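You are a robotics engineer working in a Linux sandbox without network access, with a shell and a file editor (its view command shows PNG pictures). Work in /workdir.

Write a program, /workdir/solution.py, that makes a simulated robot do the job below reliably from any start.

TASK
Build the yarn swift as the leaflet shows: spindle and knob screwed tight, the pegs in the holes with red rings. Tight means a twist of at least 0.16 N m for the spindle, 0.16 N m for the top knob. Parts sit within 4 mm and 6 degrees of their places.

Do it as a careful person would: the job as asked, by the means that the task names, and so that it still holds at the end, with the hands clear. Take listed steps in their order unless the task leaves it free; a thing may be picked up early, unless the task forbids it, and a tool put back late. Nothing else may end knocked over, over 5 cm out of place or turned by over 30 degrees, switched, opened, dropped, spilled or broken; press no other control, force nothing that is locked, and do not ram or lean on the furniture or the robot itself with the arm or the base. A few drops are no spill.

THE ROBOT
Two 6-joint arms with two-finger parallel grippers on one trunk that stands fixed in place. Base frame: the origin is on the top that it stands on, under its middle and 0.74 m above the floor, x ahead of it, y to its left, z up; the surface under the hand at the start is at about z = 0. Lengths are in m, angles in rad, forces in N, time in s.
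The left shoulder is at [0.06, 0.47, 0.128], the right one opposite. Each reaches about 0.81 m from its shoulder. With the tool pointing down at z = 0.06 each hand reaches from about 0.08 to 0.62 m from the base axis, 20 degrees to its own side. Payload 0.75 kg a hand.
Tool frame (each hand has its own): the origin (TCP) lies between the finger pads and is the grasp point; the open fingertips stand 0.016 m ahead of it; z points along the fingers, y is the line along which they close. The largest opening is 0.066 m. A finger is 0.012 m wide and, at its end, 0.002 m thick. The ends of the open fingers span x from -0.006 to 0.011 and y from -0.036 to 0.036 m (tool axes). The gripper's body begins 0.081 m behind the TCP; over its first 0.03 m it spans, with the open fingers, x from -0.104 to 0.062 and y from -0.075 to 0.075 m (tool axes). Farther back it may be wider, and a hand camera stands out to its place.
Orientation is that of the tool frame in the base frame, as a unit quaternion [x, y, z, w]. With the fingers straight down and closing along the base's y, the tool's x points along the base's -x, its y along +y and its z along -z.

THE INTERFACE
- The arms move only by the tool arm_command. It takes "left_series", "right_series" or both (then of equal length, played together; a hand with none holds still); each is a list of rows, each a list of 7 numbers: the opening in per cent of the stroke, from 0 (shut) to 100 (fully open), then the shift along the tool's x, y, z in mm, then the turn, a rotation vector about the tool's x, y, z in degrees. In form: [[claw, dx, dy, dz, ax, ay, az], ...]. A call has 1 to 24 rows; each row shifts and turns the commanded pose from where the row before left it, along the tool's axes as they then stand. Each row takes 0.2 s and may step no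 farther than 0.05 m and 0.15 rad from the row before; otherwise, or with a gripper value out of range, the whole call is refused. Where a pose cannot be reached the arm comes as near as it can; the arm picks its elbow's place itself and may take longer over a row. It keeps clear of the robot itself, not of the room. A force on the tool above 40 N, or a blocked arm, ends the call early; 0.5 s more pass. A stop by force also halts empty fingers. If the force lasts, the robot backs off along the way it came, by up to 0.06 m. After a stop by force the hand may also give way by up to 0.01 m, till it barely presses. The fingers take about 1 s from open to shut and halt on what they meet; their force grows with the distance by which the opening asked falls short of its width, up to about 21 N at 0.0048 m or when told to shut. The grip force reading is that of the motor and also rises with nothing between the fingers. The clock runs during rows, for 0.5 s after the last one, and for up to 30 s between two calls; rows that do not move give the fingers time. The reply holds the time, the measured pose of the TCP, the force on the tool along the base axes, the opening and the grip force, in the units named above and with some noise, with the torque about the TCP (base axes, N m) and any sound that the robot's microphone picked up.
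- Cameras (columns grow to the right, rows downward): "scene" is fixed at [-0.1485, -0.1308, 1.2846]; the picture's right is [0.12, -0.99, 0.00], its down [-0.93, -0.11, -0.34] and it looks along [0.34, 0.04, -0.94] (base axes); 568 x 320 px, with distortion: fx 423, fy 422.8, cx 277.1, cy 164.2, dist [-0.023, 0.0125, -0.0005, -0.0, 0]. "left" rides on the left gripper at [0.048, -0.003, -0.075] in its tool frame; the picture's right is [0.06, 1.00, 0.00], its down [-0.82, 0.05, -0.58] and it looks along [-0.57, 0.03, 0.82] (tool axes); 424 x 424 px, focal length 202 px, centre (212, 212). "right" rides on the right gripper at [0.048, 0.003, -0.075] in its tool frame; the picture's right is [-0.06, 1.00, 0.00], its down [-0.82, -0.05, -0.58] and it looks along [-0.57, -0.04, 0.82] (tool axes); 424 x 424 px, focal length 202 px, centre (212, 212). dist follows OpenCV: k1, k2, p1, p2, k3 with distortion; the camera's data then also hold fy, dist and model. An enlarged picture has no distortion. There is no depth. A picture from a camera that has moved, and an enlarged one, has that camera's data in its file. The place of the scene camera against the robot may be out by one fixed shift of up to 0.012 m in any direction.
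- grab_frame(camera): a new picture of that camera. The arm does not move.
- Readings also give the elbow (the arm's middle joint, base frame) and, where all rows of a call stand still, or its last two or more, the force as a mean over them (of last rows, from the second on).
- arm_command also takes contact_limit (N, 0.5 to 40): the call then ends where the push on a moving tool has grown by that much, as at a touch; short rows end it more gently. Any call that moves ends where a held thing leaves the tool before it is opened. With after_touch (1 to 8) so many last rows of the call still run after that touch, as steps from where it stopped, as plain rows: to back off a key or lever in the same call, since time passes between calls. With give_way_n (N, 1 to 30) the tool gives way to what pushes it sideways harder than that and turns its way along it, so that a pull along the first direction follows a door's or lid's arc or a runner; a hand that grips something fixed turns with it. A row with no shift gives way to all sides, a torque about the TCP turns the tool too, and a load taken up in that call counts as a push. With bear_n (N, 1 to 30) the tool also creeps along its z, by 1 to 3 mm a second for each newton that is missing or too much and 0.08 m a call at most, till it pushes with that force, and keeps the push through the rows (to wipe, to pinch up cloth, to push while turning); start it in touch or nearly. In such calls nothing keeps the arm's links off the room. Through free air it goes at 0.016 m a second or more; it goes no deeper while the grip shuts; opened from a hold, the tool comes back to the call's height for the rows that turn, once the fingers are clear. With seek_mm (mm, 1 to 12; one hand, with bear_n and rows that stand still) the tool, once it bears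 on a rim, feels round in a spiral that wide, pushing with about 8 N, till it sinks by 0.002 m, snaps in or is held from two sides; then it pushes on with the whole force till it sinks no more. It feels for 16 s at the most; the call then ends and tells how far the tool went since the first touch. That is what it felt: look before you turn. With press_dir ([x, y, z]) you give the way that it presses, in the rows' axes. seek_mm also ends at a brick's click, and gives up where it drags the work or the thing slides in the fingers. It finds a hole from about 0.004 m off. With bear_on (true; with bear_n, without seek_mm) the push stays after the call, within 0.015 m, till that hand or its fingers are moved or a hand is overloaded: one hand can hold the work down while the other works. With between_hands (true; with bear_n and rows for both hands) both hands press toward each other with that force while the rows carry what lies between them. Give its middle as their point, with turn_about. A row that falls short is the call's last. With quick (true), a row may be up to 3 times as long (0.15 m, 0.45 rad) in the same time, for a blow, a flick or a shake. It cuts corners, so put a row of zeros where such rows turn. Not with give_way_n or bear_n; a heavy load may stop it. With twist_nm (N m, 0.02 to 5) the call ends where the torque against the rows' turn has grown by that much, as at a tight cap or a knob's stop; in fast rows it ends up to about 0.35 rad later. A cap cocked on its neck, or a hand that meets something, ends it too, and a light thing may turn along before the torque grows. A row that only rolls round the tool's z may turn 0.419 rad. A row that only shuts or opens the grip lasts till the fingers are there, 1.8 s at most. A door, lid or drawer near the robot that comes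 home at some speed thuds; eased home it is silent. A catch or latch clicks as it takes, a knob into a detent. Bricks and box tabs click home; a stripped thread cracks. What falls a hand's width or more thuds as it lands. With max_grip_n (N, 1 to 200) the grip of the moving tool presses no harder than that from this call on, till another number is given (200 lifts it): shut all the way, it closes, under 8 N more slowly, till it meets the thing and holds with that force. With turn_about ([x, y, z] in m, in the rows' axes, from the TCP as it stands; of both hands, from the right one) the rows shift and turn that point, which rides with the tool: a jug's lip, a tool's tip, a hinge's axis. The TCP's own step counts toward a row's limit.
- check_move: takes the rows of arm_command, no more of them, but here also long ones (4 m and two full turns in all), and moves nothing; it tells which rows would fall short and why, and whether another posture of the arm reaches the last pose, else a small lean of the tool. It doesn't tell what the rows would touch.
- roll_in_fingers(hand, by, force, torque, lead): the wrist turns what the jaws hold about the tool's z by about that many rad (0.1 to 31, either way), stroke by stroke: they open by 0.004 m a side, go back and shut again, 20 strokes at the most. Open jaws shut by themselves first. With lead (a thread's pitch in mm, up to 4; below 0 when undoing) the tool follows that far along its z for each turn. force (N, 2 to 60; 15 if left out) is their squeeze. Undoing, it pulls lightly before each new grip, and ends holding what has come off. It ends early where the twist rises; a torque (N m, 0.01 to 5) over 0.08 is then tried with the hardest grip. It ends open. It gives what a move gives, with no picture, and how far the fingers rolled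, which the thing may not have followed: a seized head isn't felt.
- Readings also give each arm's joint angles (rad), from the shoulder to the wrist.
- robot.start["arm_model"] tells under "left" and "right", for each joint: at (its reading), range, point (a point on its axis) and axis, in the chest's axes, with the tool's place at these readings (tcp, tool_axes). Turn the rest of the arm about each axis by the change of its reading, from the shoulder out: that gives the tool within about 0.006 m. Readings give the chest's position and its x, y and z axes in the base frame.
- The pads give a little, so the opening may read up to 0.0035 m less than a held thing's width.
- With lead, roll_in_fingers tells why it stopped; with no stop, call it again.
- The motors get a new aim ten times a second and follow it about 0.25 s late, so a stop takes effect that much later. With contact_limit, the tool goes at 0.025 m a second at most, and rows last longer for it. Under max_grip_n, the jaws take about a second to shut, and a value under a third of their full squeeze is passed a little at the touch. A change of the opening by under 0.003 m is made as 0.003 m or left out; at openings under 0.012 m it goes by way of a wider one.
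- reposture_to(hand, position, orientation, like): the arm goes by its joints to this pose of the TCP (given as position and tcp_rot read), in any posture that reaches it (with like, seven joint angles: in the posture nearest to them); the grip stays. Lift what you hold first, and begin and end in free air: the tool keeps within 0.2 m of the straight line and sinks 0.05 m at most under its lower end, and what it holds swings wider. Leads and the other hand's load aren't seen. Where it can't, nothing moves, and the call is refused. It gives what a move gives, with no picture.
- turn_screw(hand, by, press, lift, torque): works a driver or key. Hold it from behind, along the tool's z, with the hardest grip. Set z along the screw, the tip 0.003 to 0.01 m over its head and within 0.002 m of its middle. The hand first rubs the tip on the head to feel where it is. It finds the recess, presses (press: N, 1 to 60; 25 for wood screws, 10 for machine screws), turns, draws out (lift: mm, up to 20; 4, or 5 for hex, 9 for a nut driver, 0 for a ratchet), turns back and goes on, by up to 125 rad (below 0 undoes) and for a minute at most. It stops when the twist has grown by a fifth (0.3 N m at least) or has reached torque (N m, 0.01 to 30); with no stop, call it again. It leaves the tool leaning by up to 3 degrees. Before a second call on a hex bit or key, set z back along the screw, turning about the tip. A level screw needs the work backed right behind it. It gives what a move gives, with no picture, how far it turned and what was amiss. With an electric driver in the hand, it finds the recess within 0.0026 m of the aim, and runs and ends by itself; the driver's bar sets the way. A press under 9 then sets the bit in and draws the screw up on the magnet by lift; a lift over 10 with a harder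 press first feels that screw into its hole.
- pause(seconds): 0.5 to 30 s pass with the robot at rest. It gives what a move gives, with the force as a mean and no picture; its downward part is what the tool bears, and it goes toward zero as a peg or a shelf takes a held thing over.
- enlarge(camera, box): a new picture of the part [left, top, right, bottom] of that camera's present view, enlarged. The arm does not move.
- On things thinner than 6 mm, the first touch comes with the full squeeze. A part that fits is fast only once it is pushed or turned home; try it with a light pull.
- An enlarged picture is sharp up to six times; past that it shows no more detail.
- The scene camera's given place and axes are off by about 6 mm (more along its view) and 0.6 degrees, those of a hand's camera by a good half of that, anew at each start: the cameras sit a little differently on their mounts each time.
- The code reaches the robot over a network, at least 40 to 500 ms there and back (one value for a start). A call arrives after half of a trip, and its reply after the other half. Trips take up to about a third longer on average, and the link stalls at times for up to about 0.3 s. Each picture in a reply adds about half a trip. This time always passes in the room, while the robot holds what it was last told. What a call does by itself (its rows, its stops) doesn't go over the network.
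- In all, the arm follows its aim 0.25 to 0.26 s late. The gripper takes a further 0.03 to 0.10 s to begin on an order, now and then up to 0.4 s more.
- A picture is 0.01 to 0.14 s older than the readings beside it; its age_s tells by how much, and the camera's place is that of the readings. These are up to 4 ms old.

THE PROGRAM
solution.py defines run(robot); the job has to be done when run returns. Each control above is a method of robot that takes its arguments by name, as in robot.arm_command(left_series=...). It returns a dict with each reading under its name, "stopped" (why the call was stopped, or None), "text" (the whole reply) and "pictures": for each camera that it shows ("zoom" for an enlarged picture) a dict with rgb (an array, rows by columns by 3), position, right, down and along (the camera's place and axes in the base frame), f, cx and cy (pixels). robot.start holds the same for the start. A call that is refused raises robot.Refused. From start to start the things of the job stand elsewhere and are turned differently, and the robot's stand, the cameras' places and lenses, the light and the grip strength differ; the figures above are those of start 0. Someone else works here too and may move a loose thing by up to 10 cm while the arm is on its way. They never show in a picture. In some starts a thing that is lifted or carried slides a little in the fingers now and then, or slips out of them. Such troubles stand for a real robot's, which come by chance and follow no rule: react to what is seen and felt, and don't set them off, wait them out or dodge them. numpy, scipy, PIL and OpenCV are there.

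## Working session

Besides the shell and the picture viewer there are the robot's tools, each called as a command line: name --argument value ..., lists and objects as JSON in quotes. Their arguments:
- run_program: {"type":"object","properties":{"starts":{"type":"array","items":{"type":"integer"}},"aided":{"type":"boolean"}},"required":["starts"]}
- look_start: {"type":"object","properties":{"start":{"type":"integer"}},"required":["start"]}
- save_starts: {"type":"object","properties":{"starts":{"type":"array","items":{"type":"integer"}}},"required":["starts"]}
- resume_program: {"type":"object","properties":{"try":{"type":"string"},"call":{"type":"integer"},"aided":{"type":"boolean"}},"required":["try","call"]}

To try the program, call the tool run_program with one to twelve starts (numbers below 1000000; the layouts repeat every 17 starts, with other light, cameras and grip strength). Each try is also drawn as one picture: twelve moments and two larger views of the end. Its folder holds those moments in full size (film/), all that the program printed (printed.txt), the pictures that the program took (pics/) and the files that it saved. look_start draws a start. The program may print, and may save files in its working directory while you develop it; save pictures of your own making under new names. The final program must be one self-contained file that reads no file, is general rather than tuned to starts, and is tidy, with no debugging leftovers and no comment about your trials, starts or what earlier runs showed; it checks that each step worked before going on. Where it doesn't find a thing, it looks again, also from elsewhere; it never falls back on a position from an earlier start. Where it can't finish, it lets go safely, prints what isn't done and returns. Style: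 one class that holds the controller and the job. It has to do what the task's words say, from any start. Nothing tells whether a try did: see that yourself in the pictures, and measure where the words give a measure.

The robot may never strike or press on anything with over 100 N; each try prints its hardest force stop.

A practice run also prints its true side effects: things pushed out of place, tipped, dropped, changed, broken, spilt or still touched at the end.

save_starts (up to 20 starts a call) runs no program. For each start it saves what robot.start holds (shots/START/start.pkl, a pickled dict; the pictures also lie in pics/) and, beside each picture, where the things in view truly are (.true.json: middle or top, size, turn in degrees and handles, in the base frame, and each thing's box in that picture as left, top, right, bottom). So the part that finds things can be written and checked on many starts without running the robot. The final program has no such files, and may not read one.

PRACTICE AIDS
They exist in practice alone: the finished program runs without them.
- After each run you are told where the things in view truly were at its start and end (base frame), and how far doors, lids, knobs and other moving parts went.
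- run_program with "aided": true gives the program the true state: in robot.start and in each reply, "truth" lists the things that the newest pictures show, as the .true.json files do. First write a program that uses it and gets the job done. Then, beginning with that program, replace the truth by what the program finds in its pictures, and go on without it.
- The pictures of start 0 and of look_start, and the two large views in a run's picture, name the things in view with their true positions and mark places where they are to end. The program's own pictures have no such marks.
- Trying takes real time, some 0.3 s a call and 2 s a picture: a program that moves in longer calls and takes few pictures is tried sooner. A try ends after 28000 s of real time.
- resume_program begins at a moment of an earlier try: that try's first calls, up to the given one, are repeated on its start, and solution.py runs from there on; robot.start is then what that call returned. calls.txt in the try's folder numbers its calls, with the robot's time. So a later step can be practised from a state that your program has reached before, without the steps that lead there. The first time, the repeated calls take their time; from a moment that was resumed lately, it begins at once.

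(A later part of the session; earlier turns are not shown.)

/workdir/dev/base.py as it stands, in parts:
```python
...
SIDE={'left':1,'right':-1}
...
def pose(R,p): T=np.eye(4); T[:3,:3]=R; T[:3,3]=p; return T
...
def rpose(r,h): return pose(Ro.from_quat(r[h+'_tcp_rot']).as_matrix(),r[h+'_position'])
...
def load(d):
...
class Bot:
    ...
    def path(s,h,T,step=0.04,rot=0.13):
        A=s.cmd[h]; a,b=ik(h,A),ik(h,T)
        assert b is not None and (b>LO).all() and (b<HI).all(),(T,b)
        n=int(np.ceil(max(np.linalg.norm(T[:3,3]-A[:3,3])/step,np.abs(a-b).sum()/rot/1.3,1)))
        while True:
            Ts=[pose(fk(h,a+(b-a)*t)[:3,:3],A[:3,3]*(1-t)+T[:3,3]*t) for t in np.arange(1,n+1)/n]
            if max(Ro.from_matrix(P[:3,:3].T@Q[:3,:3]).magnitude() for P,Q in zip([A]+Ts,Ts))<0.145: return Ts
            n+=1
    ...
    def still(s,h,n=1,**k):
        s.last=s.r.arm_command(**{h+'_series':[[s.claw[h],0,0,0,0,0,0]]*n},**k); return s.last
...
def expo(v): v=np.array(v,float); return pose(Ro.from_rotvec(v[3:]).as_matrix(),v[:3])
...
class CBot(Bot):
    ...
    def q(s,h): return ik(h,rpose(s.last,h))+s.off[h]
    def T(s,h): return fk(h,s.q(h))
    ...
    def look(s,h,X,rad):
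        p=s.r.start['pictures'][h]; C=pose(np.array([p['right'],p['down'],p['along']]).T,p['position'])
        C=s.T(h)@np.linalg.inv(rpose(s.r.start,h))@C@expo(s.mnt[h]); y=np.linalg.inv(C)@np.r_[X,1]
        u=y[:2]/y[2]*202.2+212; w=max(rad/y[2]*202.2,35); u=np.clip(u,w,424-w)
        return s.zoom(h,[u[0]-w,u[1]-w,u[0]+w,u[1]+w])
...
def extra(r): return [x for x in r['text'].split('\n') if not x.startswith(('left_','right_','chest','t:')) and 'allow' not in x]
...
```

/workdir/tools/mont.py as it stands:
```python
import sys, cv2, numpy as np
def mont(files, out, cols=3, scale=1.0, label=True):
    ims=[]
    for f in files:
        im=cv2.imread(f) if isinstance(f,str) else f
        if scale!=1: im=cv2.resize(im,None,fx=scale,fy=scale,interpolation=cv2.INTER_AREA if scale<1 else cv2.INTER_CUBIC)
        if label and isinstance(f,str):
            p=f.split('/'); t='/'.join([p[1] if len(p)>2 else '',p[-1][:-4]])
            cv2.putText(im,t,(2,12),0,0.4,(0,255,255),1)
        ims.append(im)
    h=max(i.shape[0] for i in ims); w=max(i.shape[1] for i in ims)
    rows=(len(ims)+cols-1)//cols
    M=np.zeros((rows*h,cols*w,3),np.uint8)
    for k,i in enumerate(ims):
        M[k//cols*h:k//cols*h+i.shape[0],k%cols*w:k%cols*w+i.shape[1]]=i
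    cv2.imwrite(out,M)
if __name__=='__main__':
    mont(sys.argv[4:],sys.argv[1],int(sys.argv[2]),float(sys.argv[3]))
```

View /workdir/view/a.png

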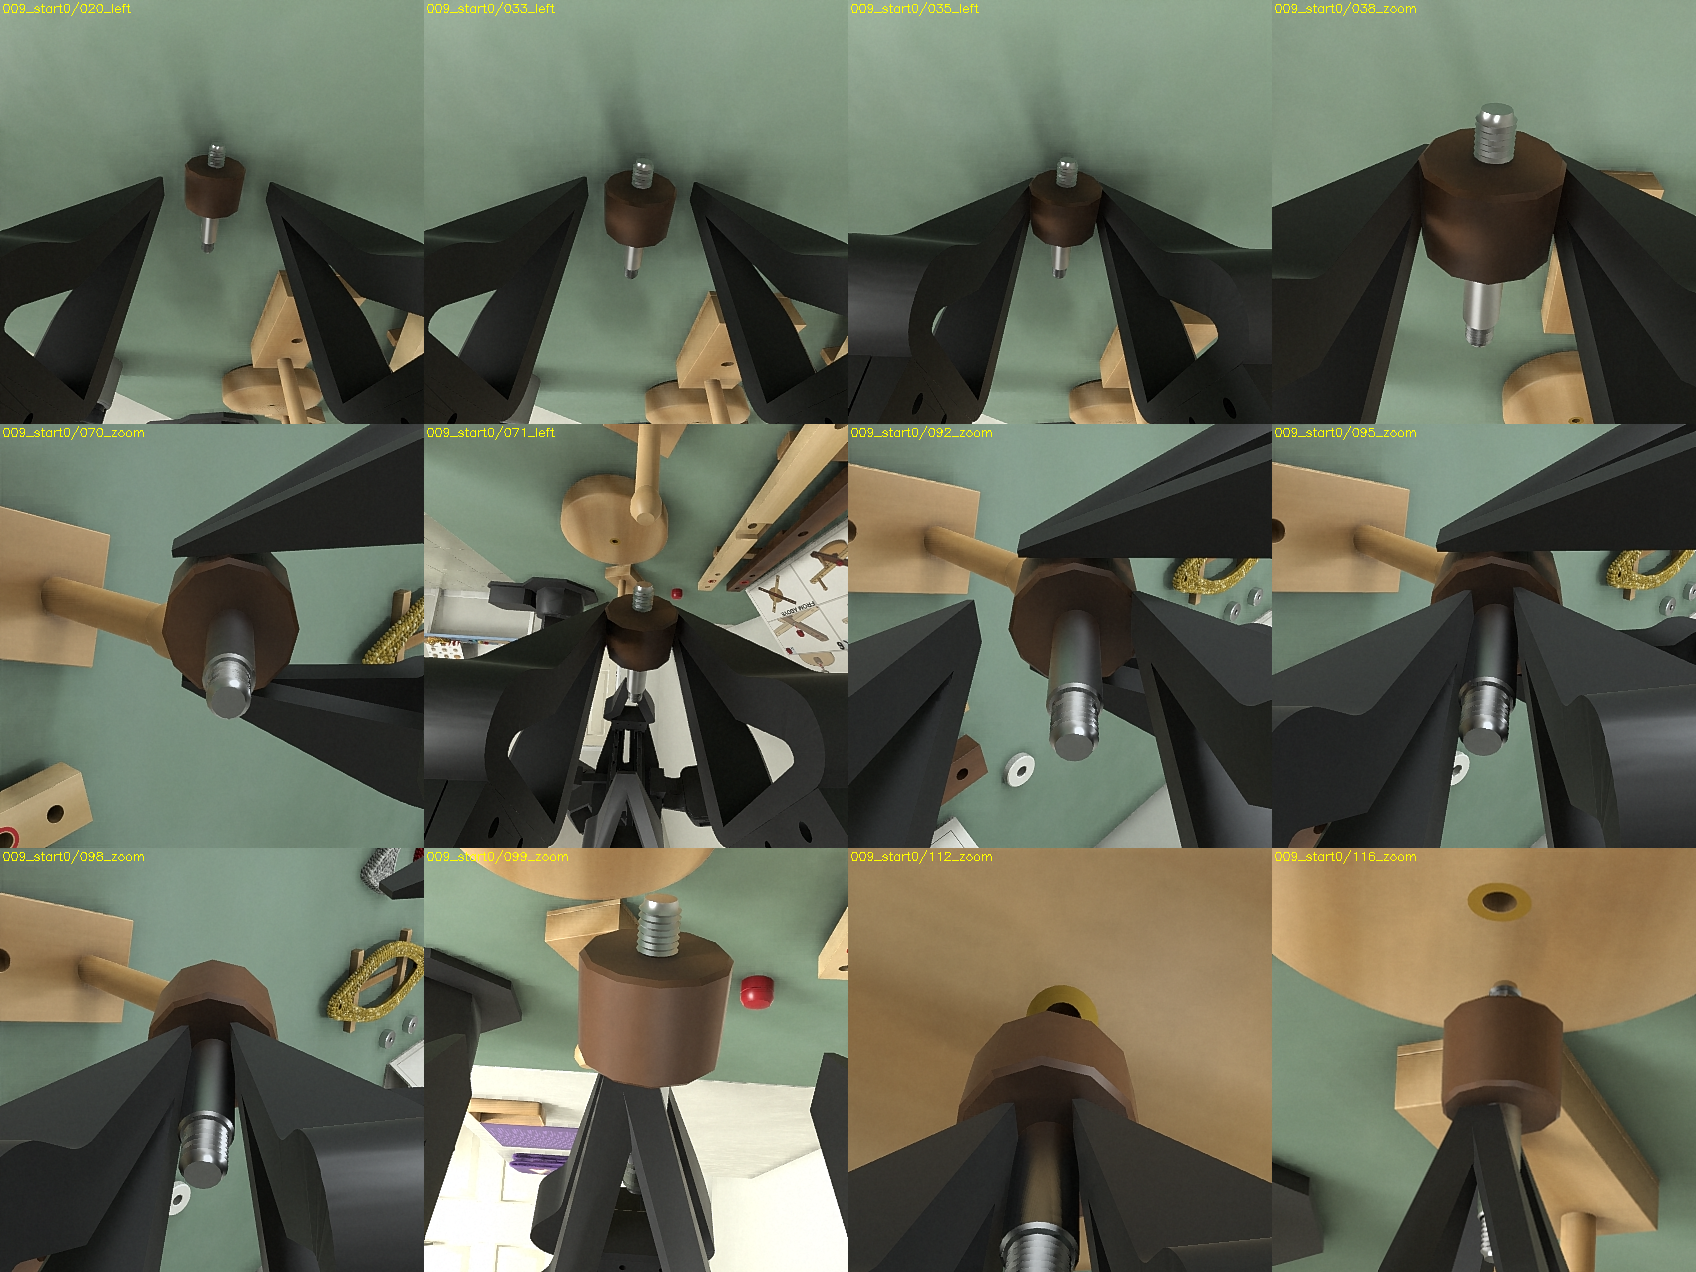

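```bash
cd /workdir; ls; ls dev tools runs; cat dev/base.py; cat solution.py
```

```text
dev
pics
runs
shots
solution.py
start0
tools
view
dev:
__pycache__
base.py
fitmodel.py
ortho.py
sfm.py
t1.py
track.py

runs:
002_start0
003_start0
005_start0
005_start17
005_start6
006_start0
007_start0
008_start0
008_start17
009_start0

tools:
mont.py
plot.py
import numpy as np, pickle, time, cv2
from scipy.spatial.transform import Rotation as Ro
SIDE={'left':1,'right':-1}
def rz(a): c,s=np.cos(a),np.sin(a); return np.array([[c,-s,0],[s,c,0],[0,0,1.]])
def ry(a): c,s=np.cos(a),np.sin(a); return np.array([[c,0,s],[0,1.,0],[-s,0,c]])
def rx(a): c,s=np.cos(a),np.sin(a); return np.array([[1.,0,0],[0,c,-s],[0,s,c]])
def pose(R,p): T=np.eye(4); T[:3,:3]=R; T[:3,3]=p; return T
def down(p,yaw=0,tilt=0,roll=0): return pose(rz(np.radians(yaw))@ry(np.pi-np.radians(tilt))@rx(np.radians(roll)),p)
L1,A1,L2,L3=0.3059,0.1959,0.3,0.1997
LO=np.array([-3.054,-1.815,0.035,-3.054,-1.83,-3.054]); HI=np.array([3.054,1.2217,3.106,3.054,2.199,3.054])
def sh(h): return np.array([0.06,0.47*SIDE[h],0.128])
def fk(h,c):
    R=rz(c[0]); e=sh(h)+R@ry(c[1]+A1)[:,2]*L1; R=R@ry(c[1]+c[2]); w=e+R[:,2]*L2
    R=R@rz(c[3])@ry(c[4])@rz(c[5]); return pose(R,w+R[:,2]*L3)
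def ik(h,T):
    w=T[:3,3]-L3*T[:3,2]-sh(h); hd=np.arctan2(w[1],w[0]); r=np.hypot(w[0],w[1]); d=np.hypot(r,w[2])
    if d>L1+L2: return None
    a=np.arctan2(r,w[2])-np.arccos((L1**2+d*d-L2**2)/(2*L1*d)); b=np.pi-np.arccos((L1**2+L2**2-d*d)/(2*L1*L2))
    M=(rz(hd)@ry(a+b)).T@T[:3,:3]
    return np.array([hd,a-A1,b+A1,np.arctan2(M[1,2],M[0,2]),np.arccos(M[2,2]),np.arctan2(M[2,1],-M[2,0])])
def canon(h,q):
    q=np.array(q)[[0,1,3,4,5,6]]; return q*np.array([-1,1,1,-1,1,-1]) if h=='left' else q
def rpose(r,h): return pose(Ro.from_quat(r[h+'_tcp_rot']).as_matrix(),r[h+'_position'])
class Log:
    def __init__(s,robot): s.r=robot; s.start=robot.start; s.Refused=robot.Refused; s.f=open('log.pkl','wb'); s.tag=''; s.put('start',{},robot.start,0)
    def put(s,n,k,r,dt):
        r=dict(r); r['pictures']={c:{**p,'rgb':cv2.imencode('.png',p['rgb'],[cv2.IMWRITE_PNG_COMPRESSION,1])[1]} for c,p in r.get('pictures',{}).items()}
        pickle.dump((n,k,r,dt,s.tag),s.f); s.f.flush()
    def __getattr__(s,n):
        def f(**k):
            t=time.time(); r=getattr(s.r,n)(**k); s.put(n,k,r,time.time()-t); return r
        return f
def load(d):
    out=[]
    with open(d+'/log.pkl','rb') as f:
        while True:
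            try: e=pickle.load(f)
            except Exception: break
            for p in e[2]['pictures'].values(): p['rgb']=cv2.imdecode(p['rgb'],1)
            out.append(e)
    return out
class Bot:
    def __init__(s,robot):
        s.r=Log(robot); s.last=robot.start; s.cmd={h:rpose(s.last,h) for h in SIDE}; s.claw={h:100 for h in SIDE}
    def rows(s,h,Ts):
        out=[]
        for T in Ts:
            D=np.linalg.inv(s.cmd[h])@T; s.cmd[h]=T
            out.append([s.claw[h],*map(float,D[:3,3]*1000),*map(float,Ro.from_matrix(D[:3,:3]).as_rotvec(degrees=True))])
        return out
    def path(s,h,T,step=0.04,rot=0.13):
        A=s.cmd[h]; a,b=ik(h,A),ik(h,T)
        assert b is not None and (b>LO).all() and (b<HI).all(),(T,b)
        n=int(np.ceil(max(np.linalg.norm(T[:3,3]-A[:3,3])/step,np.abs(a-b).sum()/rot/1.3,1)))
        while True:
            Ts=[pose(fk(h,a+(b-a)*t)[:3,:3],A[:3,3]*(1-t)+T[:3,3]*t) for t in np.arange(1,n+1)/n]
            if max(Ro.from_matrix(P[:3,:3].T@Q[:3,:3]).magnitude() for P,Q in zip([A]+Ts,Ts))<0.145: return Ts
            n+=1
    def move(s,h,T,step=0.04,**k):
        rows=s.rows(h,s.path(h,T,step))
        for i in range(0,len(rows),24):
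            s.last=s.r.arm_command(**{h+'_series':rows[i:i+24]},**k)
            if s.last['stopped'] or 'out of reach' in s.last['text']:
                print('STOP',s.last['stopped'],extra(s.last)); s.cmd[h]=rpose(s.last,h); break
        return s.last
    def grip(s,h,c,**k):
        s.claw[h]=c; s.last=s.r.arm_command(**{h+'_series':[[c,0,0,0,0,0,0]]},**k); return s.last
    def still(s,h,n=1,**k):
        s.last=s.r.arm_command(**{h+'_series':[[s.claw[h],0,0,0,0,0,0]]*n},**k); return s.last
    def pic(s,c): return s.r.grab_frame(camera=c)['pictures'][c]
    def zoom(s,c,box): return s.r.enlarge(camera=c,box=[int(b) for b in box])['pictures']['zoom']

def expo(v): v=np.array(v,float); return pose(Ro.from_rotvec(v[3:]).as_matrix(),v[:3])
OFF0={'left':np.array([-23.84,2.83,-7.87,6.65,-36.68,4.2])/1000,'right':np.array([-23.6,-1.35,2.97,9.32,38.79,6.99])/1000}
MNT0={'left':np.array([-1.51,-4.3,3.19,0.2,-0.37,-0.19])/1000,'right':np.array([4.3,-0.01,-2.17,-2.14,1.66,0.43])/1000}
class CBot(Bot):
    off=OFF0; mnt=MNT0
    def __init__(s,robot):
        super().__init__(robot); s.bias={h:np.zeros(6) for h in SIDE}
    def q(s,h): return ik(h,rpose(s.last,h))+s.off[h]
    def T(s,h): return fk(h,s.q(h))
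    def go(s,h,T,step=0.04,**k):
        q=ik(h,T); assert q is not None,T
        return s.move(h,fk(h,q-s.off[h]+s.bias[h]),step,**k)
    def settle(s,h,T,n=2,back=0.008,axis=None):
        q=ik(h,T); U=T.copy(); U[:3,3]-=0.005*(np.array([0,0,-1.]) if axis is None else axis); sg=np.where(q-ik(h,U)>=-1e-4,1,-1); errs=[]
        for i in range(n):
            qc=q-s.off[h]+s.bias[h]
            rows=s.rows(h,[fk(h,qc-sg*0.02*a) for a in (1,1,0.6,0.25,0,0)])
            s.last=s.r.arm_command(**{h+'_series':rows}); e=q-s.q(h); errs.append((s.T(h)[:3,3]-T[:3,3])*1000)
            if i<n-1: s.bias[h]=s.bias[h]+e
        return errs
    def cam(s,h,p):
        C=pose(np.array([p['right'],p['down'],p['along']]).T,p['position']); Tr=rpose(s.last,h)
        return s.T(h)@np.linalg.inv(Tr)@C@expo(s.mnt[h])
    def look(s,h,X,rad):
        p=s.r.start['pictures'][h]; C=pose(np.array([p['right'],p['down'],p['along']]).T,p['position'])
        C=s.T(h)@np.linalg.inv(rpose(s.r.start,h))@C@expo(s.mnt[h]); y=np.linalg.inv(C)@np.r_[X,1]
        u=y[:2]/y[2]*202.2+212; w=max(rad/y[2]*202.2,35); u=np.clip(u,w,424-w)
        return s.zoom(h,[u[0]-w,u[1]-w,u[0]+w,u[1]+w])
def aim(X,dist,yaw,tilt):
    """tool pose whose camera looks at X, a little above the picture's middle"""
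    T=down([0,0,0],yaw,tilt); a=np.radians(12); T[:3,3]=np.array(X)-T[:3,:3]@(np.array([0.048,0,-0.075])+dist*np.array([-np.sin(a),0,np.cos(a)])); return T

def extra(r): return [x for x in r['text'].split('\n') if not x.startswith(('left_','right_','chest','t:')) and 'allow' not in x]
def mine(X):
    X=np.array(X,float); return rz(-0.022)@(X-[0.06,0,0])+[0.06,0,0]

DEAD=np.array([7,10,6,6,5,6])*1e-3
def servo(s,h,T,tol=0.0004,tip=(0,0,0),axis=None,n=14,out=None):
    q=ik(h,T); axis=T[:3,2] if axis is None else axis; tip=np.r_[tip,1]; push=np.zeros(6); sg0=np.zeros(6); hist=[]
    for i in range(n):
        M=s.T(h); d=(T@tip-M@tip)[:3]; lat=d-axis*(d@axis); ang=Ro.from_matrix(M[:3,:3].T@T[:3,:3]).magnitude(); hist.append(round(np.linalg.norm(lat)*1000,1))
        done=np.linalg.norm(lat)<tol and abs(d@axis)<0.0015 and ang<0.02
        qm=s.q(h); e=q-qm
        if not done and ang<0.02 and abs(d@axis)<0.0015:
            J=np.array([((fk(h,qm+1e-4*u)-fk(h,qm))@tip)[:3]/1e-4 for u in np.eye(6)]).T
            best=None
            for js in [(0,),(1,),(2,),(4,),(3,),(0,1),(0,2),(0,4),(3,4),(3,1),(3,2),(0,1,2)]:
                js=list(js); W=np.eye(3)-0.75*np.outer(axis,axis); x=np.linalg.lstsq(W@J[:,js],W@d,rcond=None)[0]
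                cost=np.linalg.norm(W@(d-J[:,js]@x))+0.00012*len(js)+0.03*np.abs(x-e[js]).sum()
                if best is None or cost<best[0]: best=(cost,js,x)
            e=np.zeros(6); e[best[1]]=best[2]
        sg=np.where(np.abs(e)>0.0007,np.sign(e),0)*(not done)
        push=np.where(sg==sg0,push+0.0015,0.65*DEAD); sg0=sg
        s.last=s.r.arm_command(**{h+'_series':s.rows(h,[fk(h,qm+e*(sg!=0)+sg*push-s.off[h]+s.bias[h])])})
        if done: break
    if out: print('servo',hist,((s.T(h)@tip-T@tip)[:3]*1000).round(1),file=out)
CBot.servo=servo
import sys; sys.path.insert(0,'/workdir/dev')
from base import *
def run(robot):
    b=CBot(robot); out=open('out.txt','w',1); np.set_printoptions(precision=2,suppress=True)
    def st(tag,h): print(tag,b.T(h)[:3,3]*1000,b.last[h+'_finger_gap'],b.last[h+'_gripper_force'],b.last[h+'_force'],b.last[h+'_ft_torque'],b.last['stopped'],extra(b.last),file=out)
    tr=lambda x,y,z:pose(np.eye(3),[x,y,z])
    s=rz(np.radians(-22)); col=np.array([0.253,0.215,0.0145])+s[:,1]*0.0135+s[:,0]*0.0057
    T=down(col+[0,0,0.005],-112)@tr(-0.001,0,0)
    b.go('left',tr(0,0,0.16)@T); b.grip('left',75); b.go('left',tr(0,0,0.03)@T); b.servo('left',tr(0,0,0.02)@T,0.0008,out=out); b.pic('left')
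    b.go('left',T,0.006); b.servo('left',T,0.001,out=out); st('at','left'); b.pic('left')
    b.grip('left',0); st('shut','left'); b.pic('left')
    G=np.linalg.inv(b.T('left'))@pose(np.array([s[:,0],[0,0,1],-s[:,1]]).T,col+s[:,1]*0.02)   # spindle frame: origin at stub end, z to the tip
    print(G,file=out)
    b.go('left',tr(0,0,0.17)@T,0.02); st('up','left'); b.look('left',b.T('left')[:3,3],0.045)
    H=down([0.27,0.03,0.2],-90,45); b.go('left',H); b.servo('left',H,0.001,out=out)
    S=b.T('left')@G
    z=-S[:3,2]; x=np.array([-1.,0,0]); x-=z*(x@z); x/=np.linalg.norm(x)
    P=pose(np.array([x,np.cross(z,x),z]).T,(S@[0,0,0.051,1])[:3])@tr(-0.0025,0,0)
    b.go('right',P@tr(0,0,-0.06)); b.servo('right',P@tr(0,0,-0.06),0.001,out=out); b.look('right',(S@[0,0,0.035,1])[:3],0.045); b.pic('left')
    b.grip('right',50); b.go('right',P,0.01); b.servo('right',P,0.0006,out=out);  b.look('right',(S@[0,0,0.035,1])[:3],0.045)
    b.grip('right',0); st('take','right'); st('give','left'); b.look('right',(S@[0,0,0.035,1])[:3],0.045)
    b.grip('left',80); b.go('left',b.T('left')@tr(0,0,-0.05),0.02); st('has','right'); b.look('right',(S@[0,0,0.035,1])[:3],0.045); b.look('left',(S@[0,0,0.035,1])[:3],0.045)
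    b.go('left',down([0.25,0.25,0.25],-30))
    F=np.array([0.2338,-0.1506,0.034]); T=down(F+[0,0,0.051],20)@tr(-0.0025,0,0)
    b.go('right',tr(0,0,0.1)@T); b.go('right',tr(0,0,0.025)@T); b.servo('right',tr(0,0,0.02)@T,0.0005,out=out); st('over','right')
    b.look('right',F+[0,0,0.025],0.04)
    b.go('left',aim(F+[0,0,0.03],0.33,-90,50)); b.still('left',2); b.look('left',F+[0,0,0.04],0.05)
```

View /workdir/start0/pics/000_scene.png

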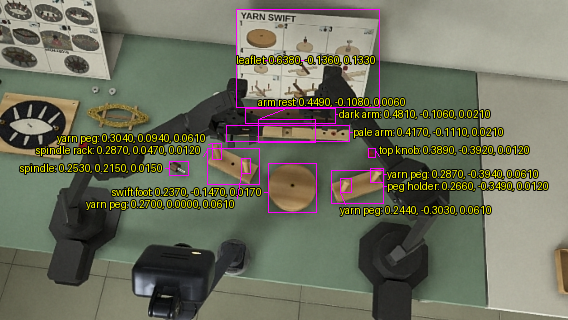

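```bash
cd /workdir; ls runs/009_start0 runs/009_start0/pics; tail -15 runs/009_start0/calls.txt; cat runs/009_start0/out.txt; ls shots/0 shots/0/pics; python3 -c "
import json
d=json.load(open('shots/0/pics/000_scene.true.json'))
print(json.dumps(d)[:5000])"
```

```text
runs/009_start0:
calls.txt
film
film.png
log.pkl
out.txt
pics
printed.txt
solution.py

runs/009_start0/pics:
000_left.json
000_left.png
000_right.json
000_right.png
000_scene.json
000_scene.png
020_left.json
020_left.png
033_left.json
033_left.png
035_left.json
035_left.png
038_zoom.json
038_zoom.png
070_zoom.json
070_zoom.png
071_left.json
071_left.png
092_zoom.json
092_zoom.png
095_zoom.json
095_zoom.png
098_zoom.json
098_zoom.png
099_zoom.json
099_zoom.png
112_zoom.json
112_zoom.png
116_zoom.json
116_zoom.png
82 102.7 s enlarge
83 107.7 s arm_command
84 110.4 s arm_command
85 111.9 s arm_command
86 113.0 s arm_command
87 114.1 s arm_command
88 115.2 s arm_command
89 116.3 s arm_command
90 117.4 s arm_command
91 118.5 s arm_command
92 119.7 s arm_command
93 120.0 s enlarge
94 126.0 s arm_command
95 127.3 s arm_command
96 127.7 s enlarge
servo [np.float64(4.4), np.float64(4.0), np.float64(1.8), np.float64(1.6), np.float64(0.9), np.float64(2.2), np.float64(1.3), np.float64(1.2), np.float64(1.3), np.float64(0.8), np.float64(0.7)] [ 0.1 -2.4 -0.6]
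servo [np.float64(4.3), np.float64(2.0), np.float64(1.0), np.float64(1.3), np.float64(1.7), np.float64(1.6), np.float64(1.7), np.float64(1.2), np.float64(0.6)] [-0.4 -1.8 -0. ]
at [262.56 222.67  19.49] 0.0501 0.1 [-0.4, -1.3, 0.1] [0.02, 0.01, 0.03] None []
shut [262.56 222.18  19.52] 0.0276 20.5 [-0.2, 0.7, 0.8] [0.04, -0.03, 0.0] None []
[[-0.01 -0.02 -1.    0.02]
 [ 1.    0.01 -0.01 -0.  ]
 [ 0.01 -1.    0.02  0.  ]
 [ 0.    0.    0.    1.  ]]
up [260.46 226.09 180.99] 0.0276 21.1 [-0.1, -0.4, -2.1] [-0.06, -0.02, -0.02] None []
servo [np.float64(5.8), np.float64(5.0), np.float64(5.2), np.float64(3.9), np.float64(1.9), np.float64(1.8), np.float64(0.8), np.float64(1.9), np.float64(1.4), np.float64(0.6)] [-0.5  0.2  0.6]
servo [np.float64(5.9), np.float64(2.6), np.float64(2.9), np.float64(2.9), np.float64(2.2), np.float64(2.6), np.float64(1.9), np.float64(1.4), np.float64(2.1), np.float64(3.4), np.float64(3.0), np.float64(4.3), np.float64(2.0), np.float64(0.7)] [ 1.3 -1.6 -1.2]
servo [np.float64(6.0), np.float64(4.6), np.float64(2.5), np.float64(1.9), np.float64(1.9), np.float64(1.8), np.float64(3.3), np.float64(2.3), np.float64(1.2), np.float64(1.1), np.float64(2.2), np.float64(1.4), np.float64(2.7), np.float64(3.0)] [-1.4  0.6 -2.2]
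take [268.13   9.37 216.98] 0.0087 20.9 [0.4, 3.7, 0.1] [0.18, 0.0, -0.03] None []
give [267.48  30.74 199.24] 0.0276 20.9 [0.3, -2.1, -1.1] [0.01, -0.01, 0.0] None []
has [270.19   7.59 215.69] 0.0087 21.1 [-0.1, 2.0, 0.3] [0.06, -0.03, -0.02] None []
servo [np.float64(1.5), np.float64(1.7), np.float64(1.8), np.float64(1.7), np.float64(0.8), np.float64(0.7), np.float64(0.3)] [ 1.9 -1.1  0.7]
over [ 238.02 -150.83  105.68] 0.0087 21.4 [0.6, -0.5, -0.2] [0.05, 0.0, 0.01] None []
shots/0:
pics
start.pkl

shots/0/pics:
000_left.json
000_left.png
000_left.true.json
000_right.json
000_right.png
000_right.true.json
000_scene.json
000_scene.png
000_scene.true.json
{"time_s": 0.0, "things": [{"name": "swift foot", "centre": [0.237, -0.147, 0.017], "size": [0.15, 0.15, 0.034], "yaw": 88.0, "tilt": 0, "foot_top_z": [0.0, 0.034], "box": [268, 163, 316, 212]}, {"name": "thick washer", "centre": [0.53, 0.14, 0.004], "size": [0.032, 0.032, 0.008], "yaw": -84.0, "tilt": 0, "foot_top_z": [0.0, 0.008]}, {"name": "pale arm", "centre": [0.417, -0.111, 0.021], "size": [0.4, 0.03, 0.018], "yaw": -86.0, "tilt": 0, "foot_top_z": [0.012, 0.03], "box": [226, 125, 349, 141]}, {"name": "dark arm", "centre": [0.481, -0.106, 0.021], "size": [0.4, 0.03, 0.018], "yaw": -86.0, "tilt": 0, "foot_top_z": [0.012, 0.03], "box": [245, 108, 335, 123]}, {"name": "yarn peg", "centre": [0.304, 0.094, 0.061], "size": [0.021, 0.021, 0.106], "yaw": 70.0, "tilt": 0, "foot_top_z": [0.008, 0.114], "box": [212, 143, 221, 159]}, {"name": "yarn peg", "centre": [0.27, 0.0, 0.061], "size": [0.021, 0.021, 0.106], "yaw": 70.0, "tilt": 0, "foot_top_z": [0.008, 0.114], "box": [241, 158, 250, 173]}, {"name": "yarn peg", "centre": [0.244, -0.303, 0.061], "size": [0.021, 0.021, 0.106], "yaw": 115.0, "tilt": 0, "foot_top_z": [0.008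, 0.114], "box": [340, 178, 351, 192]}, {"name": "yarn peg", "centre": [0.287, -0.394, 0.061], "size": [0.021, 0.021, 0.106], "yaw": 115.0, "tilt": 0, "foot_top_z": [0.008, 0.114], "box": [370, 168, 383, 182]}, {"name": "spindle", "centre": [0.253, 0.215, 0.015], "size": [0.03, 0.03, 0.069], "yaw": -112.0, "tilt": 90, "foot_top_z": [0.0, 0.03], "box": [169, 161, 188, 175]}, {"name": "top knob", "centre": [0.389, -0.392, 0.012], "size": [0.03, 0.03, 0.024], "yaw": -100.0, "tilt": 0, "foot_top_z": [0.0, 0.024], "box": [368, 148, 375, 157]}, {"name": "spindle rack", "centre": [0.287, 0.047, 0.012], "size": [0.15, 0.06, 0.024], "yaw": -110.0, "tilt": 0, "foot_top_z": [0.0, 0.024], "box": [207, 148, 259, 184]}, {"name": "arm rest", "centre": [0.449, -0.108, 0.006], "size": [0.186, 0.1, 0.012], "yaw": -86.0, "tilt": 0, "foot_top_z": [0.0, 0.012], "box": [258, 119, 315, 142]}, {"name": "peg holder", "centre": [0.266, -0.349, 0.012], "size": [0.15, 0.06, 0.024], "yaw": -65.0, "tilt": 0, "foot_top_z": [0.0, 0.024], "box": [331, 170, 383, 203]}, {"name": "leaflet", "centre": [0.638, -0.136, 0.133], "size": [0.42, 0.193, 0.265], "yaw": -87.0, "tilt": 0, "foot_top_z": [0.0, 0.265], "box": [236, 9, 379, 107]}]}
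```

```bash
cd /workdir; cat >> dev/base.py <<'EOF'

def cmd_from_log(d,n):
    L=load(d); cmd={h:rpose(L[0][2],h) for h in SIDE}; claw={h:100 for h in SIDE}
    for e in L[1:n+1]:
        if e[0]=='arm_command':
            for h in SIDE:
                for r in e[1].get(h+'_series',[]):
                    cmd[h]=cmd[h]@expo(np.r_[np.array(r[1:4])/1000,np.radians(r[4:])]); claw[h]=r[0]
    return cmd,claw,L[0][2]
EOF
cat > solution.py <<'EOF'
import sys; sys.path.insert(0,'/workdir/dev')
from base import *
def run(robot):
    cmd,claw,st0=cmd_from_log('/workdir/runs/009_start0',96)
    class R0:
        start=st0; Refused=robot.Refused
        def __getattr__(s,n): return getattr(robot,n)
    b=CBot(R0()); b.cmd=cmd; b.claw=claw; b.still('right',2)
    out=open('out.txt','w',1); np.set_printoptions(precision=2,suppress=True)
    def st(tag,h): print(tag,'t',b.last['t'],b.T(h)[:3,3]*1000,'q7',b.q(h)[5].round(2),b.last[h+'_finger_gap'],b.last[h+'_gripper_force'],b.last[h+'_force'],b.last[h+'_ft_torque'],b.last['stopped'],extra(b.last),file=out)
    tr=lambda x,y,z:pose(np.eye(3),[x,y,z])
    F=np.array([0.2338,-0.1506,0.034])
    def see():
        p=b.look('left',F+[0,0,0.03],0.04)
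    st('begin','right')
    b.last=b.r.arm_command(right_series=[[0,0,0,3,0,0,0]]*10,contact_limit=3); st('touch','right'); see()
    b.last=b.r.arm_command(right_series=[[0,0,0,0,0,0,0]]*3,bear_n=10,seek_mm=5); st('seek','right'); see()
    b.still('right',3); st('still','right')
    b.last=b.r.roll_in_fingers(hand='right',by=6.28,force=20,torque=0.2,lead=1.25); st('roll','right'); see()
    b.last=b.r.roll_in_fingers(hand='right',by=12.5,force=20,torque=0.2,lead=1.25); st('roll','right'); see()
    print(b.last['text'],file=out)
EOF
```

```text
(no output)
```

resume_program --try "009_start0" --call 96

```text
start 0: the program ran to its end; ended at 227 s after 10 calls; force stops 0; side effects: none; picture: runs/010_start0/film.png
truly, at the start (base frame, m): swift foot middle [0.237, -0.147, 0.017], turned 88.0 degrees; thick washer middle [0.53, 0.14, 0.004], turned -84.0 degrees; pale arm middle [0.417, -0.111, 0.021], turned -86.0 degrees; dark arm middle [0.481, -0.106, 0.021], turned -86.0 degrees; yarn peg middle [0.304, 0.094, 0.061], turned 70.0 degrees; yarn peg middle [0.27, 0.0, 0.061], turned 70.0 degrees; yarn peg middle [0.244, -0.303, 0.061], turned 115.0 degrees; yarn peg middle [0.287, -0.394, 0.061], turned 115.0 degrees; spindle middle [0.253, 0.215, 0.015], turned -112.0 degrees; top knob middle [0.389, -0.392, 0.012], turned -100.0 degrees; spindle rack middle [0.287, 0.047, 0.012], turned -110.0 degrees; arm rest middle [0.449, -0.108, 0.006], turned -86.0 degrees; peg holder middle [0.266, -0.349, 0.012], turned -65.0 degrees; leaflet middle [0.638, -0.136, 0.133], turned -87.0 degrees
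truly, at the end (base frame, m): swift foot middle [0.237, -0.147, 0.017], turned 88.0 degrees; thick washer middle [0.53, 0.14, 0.004], turned -84.0 degrees; pale arm middle [0.417, -0.111, 0.021], turned -86.0 degrees; dark arm middle [0.481, -0.106, 0.021], turned -86.0 degrees; yarn peg middle [0.304, 0.094, 0.061], turned 70.0 degrees; yarn peg middle [0.27, 0.0, 0.061], turned 70.0 degrees; yarn peg middle [0.287, -0.394, 0.061], turned 115.0 degrees; spindle middle [0.239, -0.136, 0.069], turned -119.0 degrees; top knob middle [0.389, -0.392, 0.012], turned -100.0 degrees; spindle rack middle [0.287, 0.047, 0.012], turned -110.0 degrees; peg holder middle [0.266, -0.349, 0.012], turned -65.0 degrees; arm rest middle [0.449, -0.108, 0.006], turned -86.0 degrees; leaflet middle [0.638, -0.136, 0.133], turned -87.0 degrees; eye white middle [0.298, 0.429, 0.006], turned -90.0 degrees
```

```bash
cd /workdir; cat runs/010_start0/out.txt; ls runs/010_start0/pics; python3 tools/mont.py view/a.png 4 0.8 runs/010_start0/pics/*zoom.png
```

```text
begin t 129.4 [ 237.53 -150.73  105.48] q7 0.72 0.0087 21.0 [-0.4, -0.1, 0.4] [0.06, -0.01, 0.04] None []
touch t 132.5 [ 238.67 -148.03   84.02] q7 0.72 0.0087 20.4 [0.6, 0.4, 0.5] [0.06, -0.07, -0.04] stopped in row 10 (right hand): the force on the tool changed by as much as was asked; the commanded pose now lies on the row's line, as far along as the tool got ["stopped in row 10 (right hand): the force on the tool changed by as much as was asked; the commanded pose now lies on the row's line, as far along as the tool got"]
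seek t 150.8 [ 235.94 -140.91   83.26] q7 0.77 0.009 21.3 [-1.2, -7.3, 8.6] [-0.27, -0.11, -0.07] None ['the right tool went since the first touch: [-0.0035, 0.0072, -0.0007]']
still t 152.9 [ 235.75 -140.     83.36] q7 0.77 0.009 20.9 [-0.2, -5.2, 8.0] [-0.27, -0.04, 0.0] None []
roll t 179.2 [ 234.6  -136.55   84.52] q7 0.74 0.0168 0.0 [-0.8, -0.7, -0.4] [-0.07, -0.01, 0.07] None ['fingers rolled: 6.283', 'strokes: 4']
roll t 226.4 [ 235.59 -139.85   83.91] q7 0.62 0.0159 0.0 [-0.1, 0.8, -0.4] [0.01, -0.04, 0.05] None ['fingers rolled: 12.497', 'strokes: 6']
t: 226.4
left_position: [0.2376, 0.0618, 0.2077]
left_tcp_rot: [0.635, 0.649, -0.304, 0.29]
left_force: [0.3, 0.3, -0.3]
left_mean force: [0.03, 0.1, 0.11]
left_ft_torque: [-0.02, 0.0, 0.01]
left_finger_gap: 0.0525
left_gripper_force: 0.1
left_joint angles: [0.96, -0.103, 0.0, 1.998, 0.817, 0.658, -1.103]
left_elbow: [0.0758, 0.447, 0.4329]
right_position: [0.233, -0.1287, 0.0844]
right_tcp_rot: [-0.255, 0.967, 0.008, 0.022]
right_force: [-0.1, 0.8, -0.4]
right_mean force: [0.11, 0.57, -0.06]
right_ft_torque: [0.01, -0.04, 0.05]
right_finger_gap: 0.0159
right_gripper_force: 0.0
right_joint angles: [1.114, 0.154, 0.0, 1.871, -0.028, 1.077, 0.609]
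right_elbow: [0.1059, -0.376, 0.4151]
chest position: [-0.0001, 0.0, 0.1282]
chest axes: [[1.0, 0.0, 0.0], [0.0, 1.0, 0.0], [0.0, 0.0, 1.0]]
fingers rolled: 12.497
strokes: 6
117_zoom.json
117_zoom.png
120_zoom.json
120_zoom.png
124_zoom.json
124_zoom.png
128_zoom.json
128_zoom.png
131_zoom.json
131_zoom.png
```

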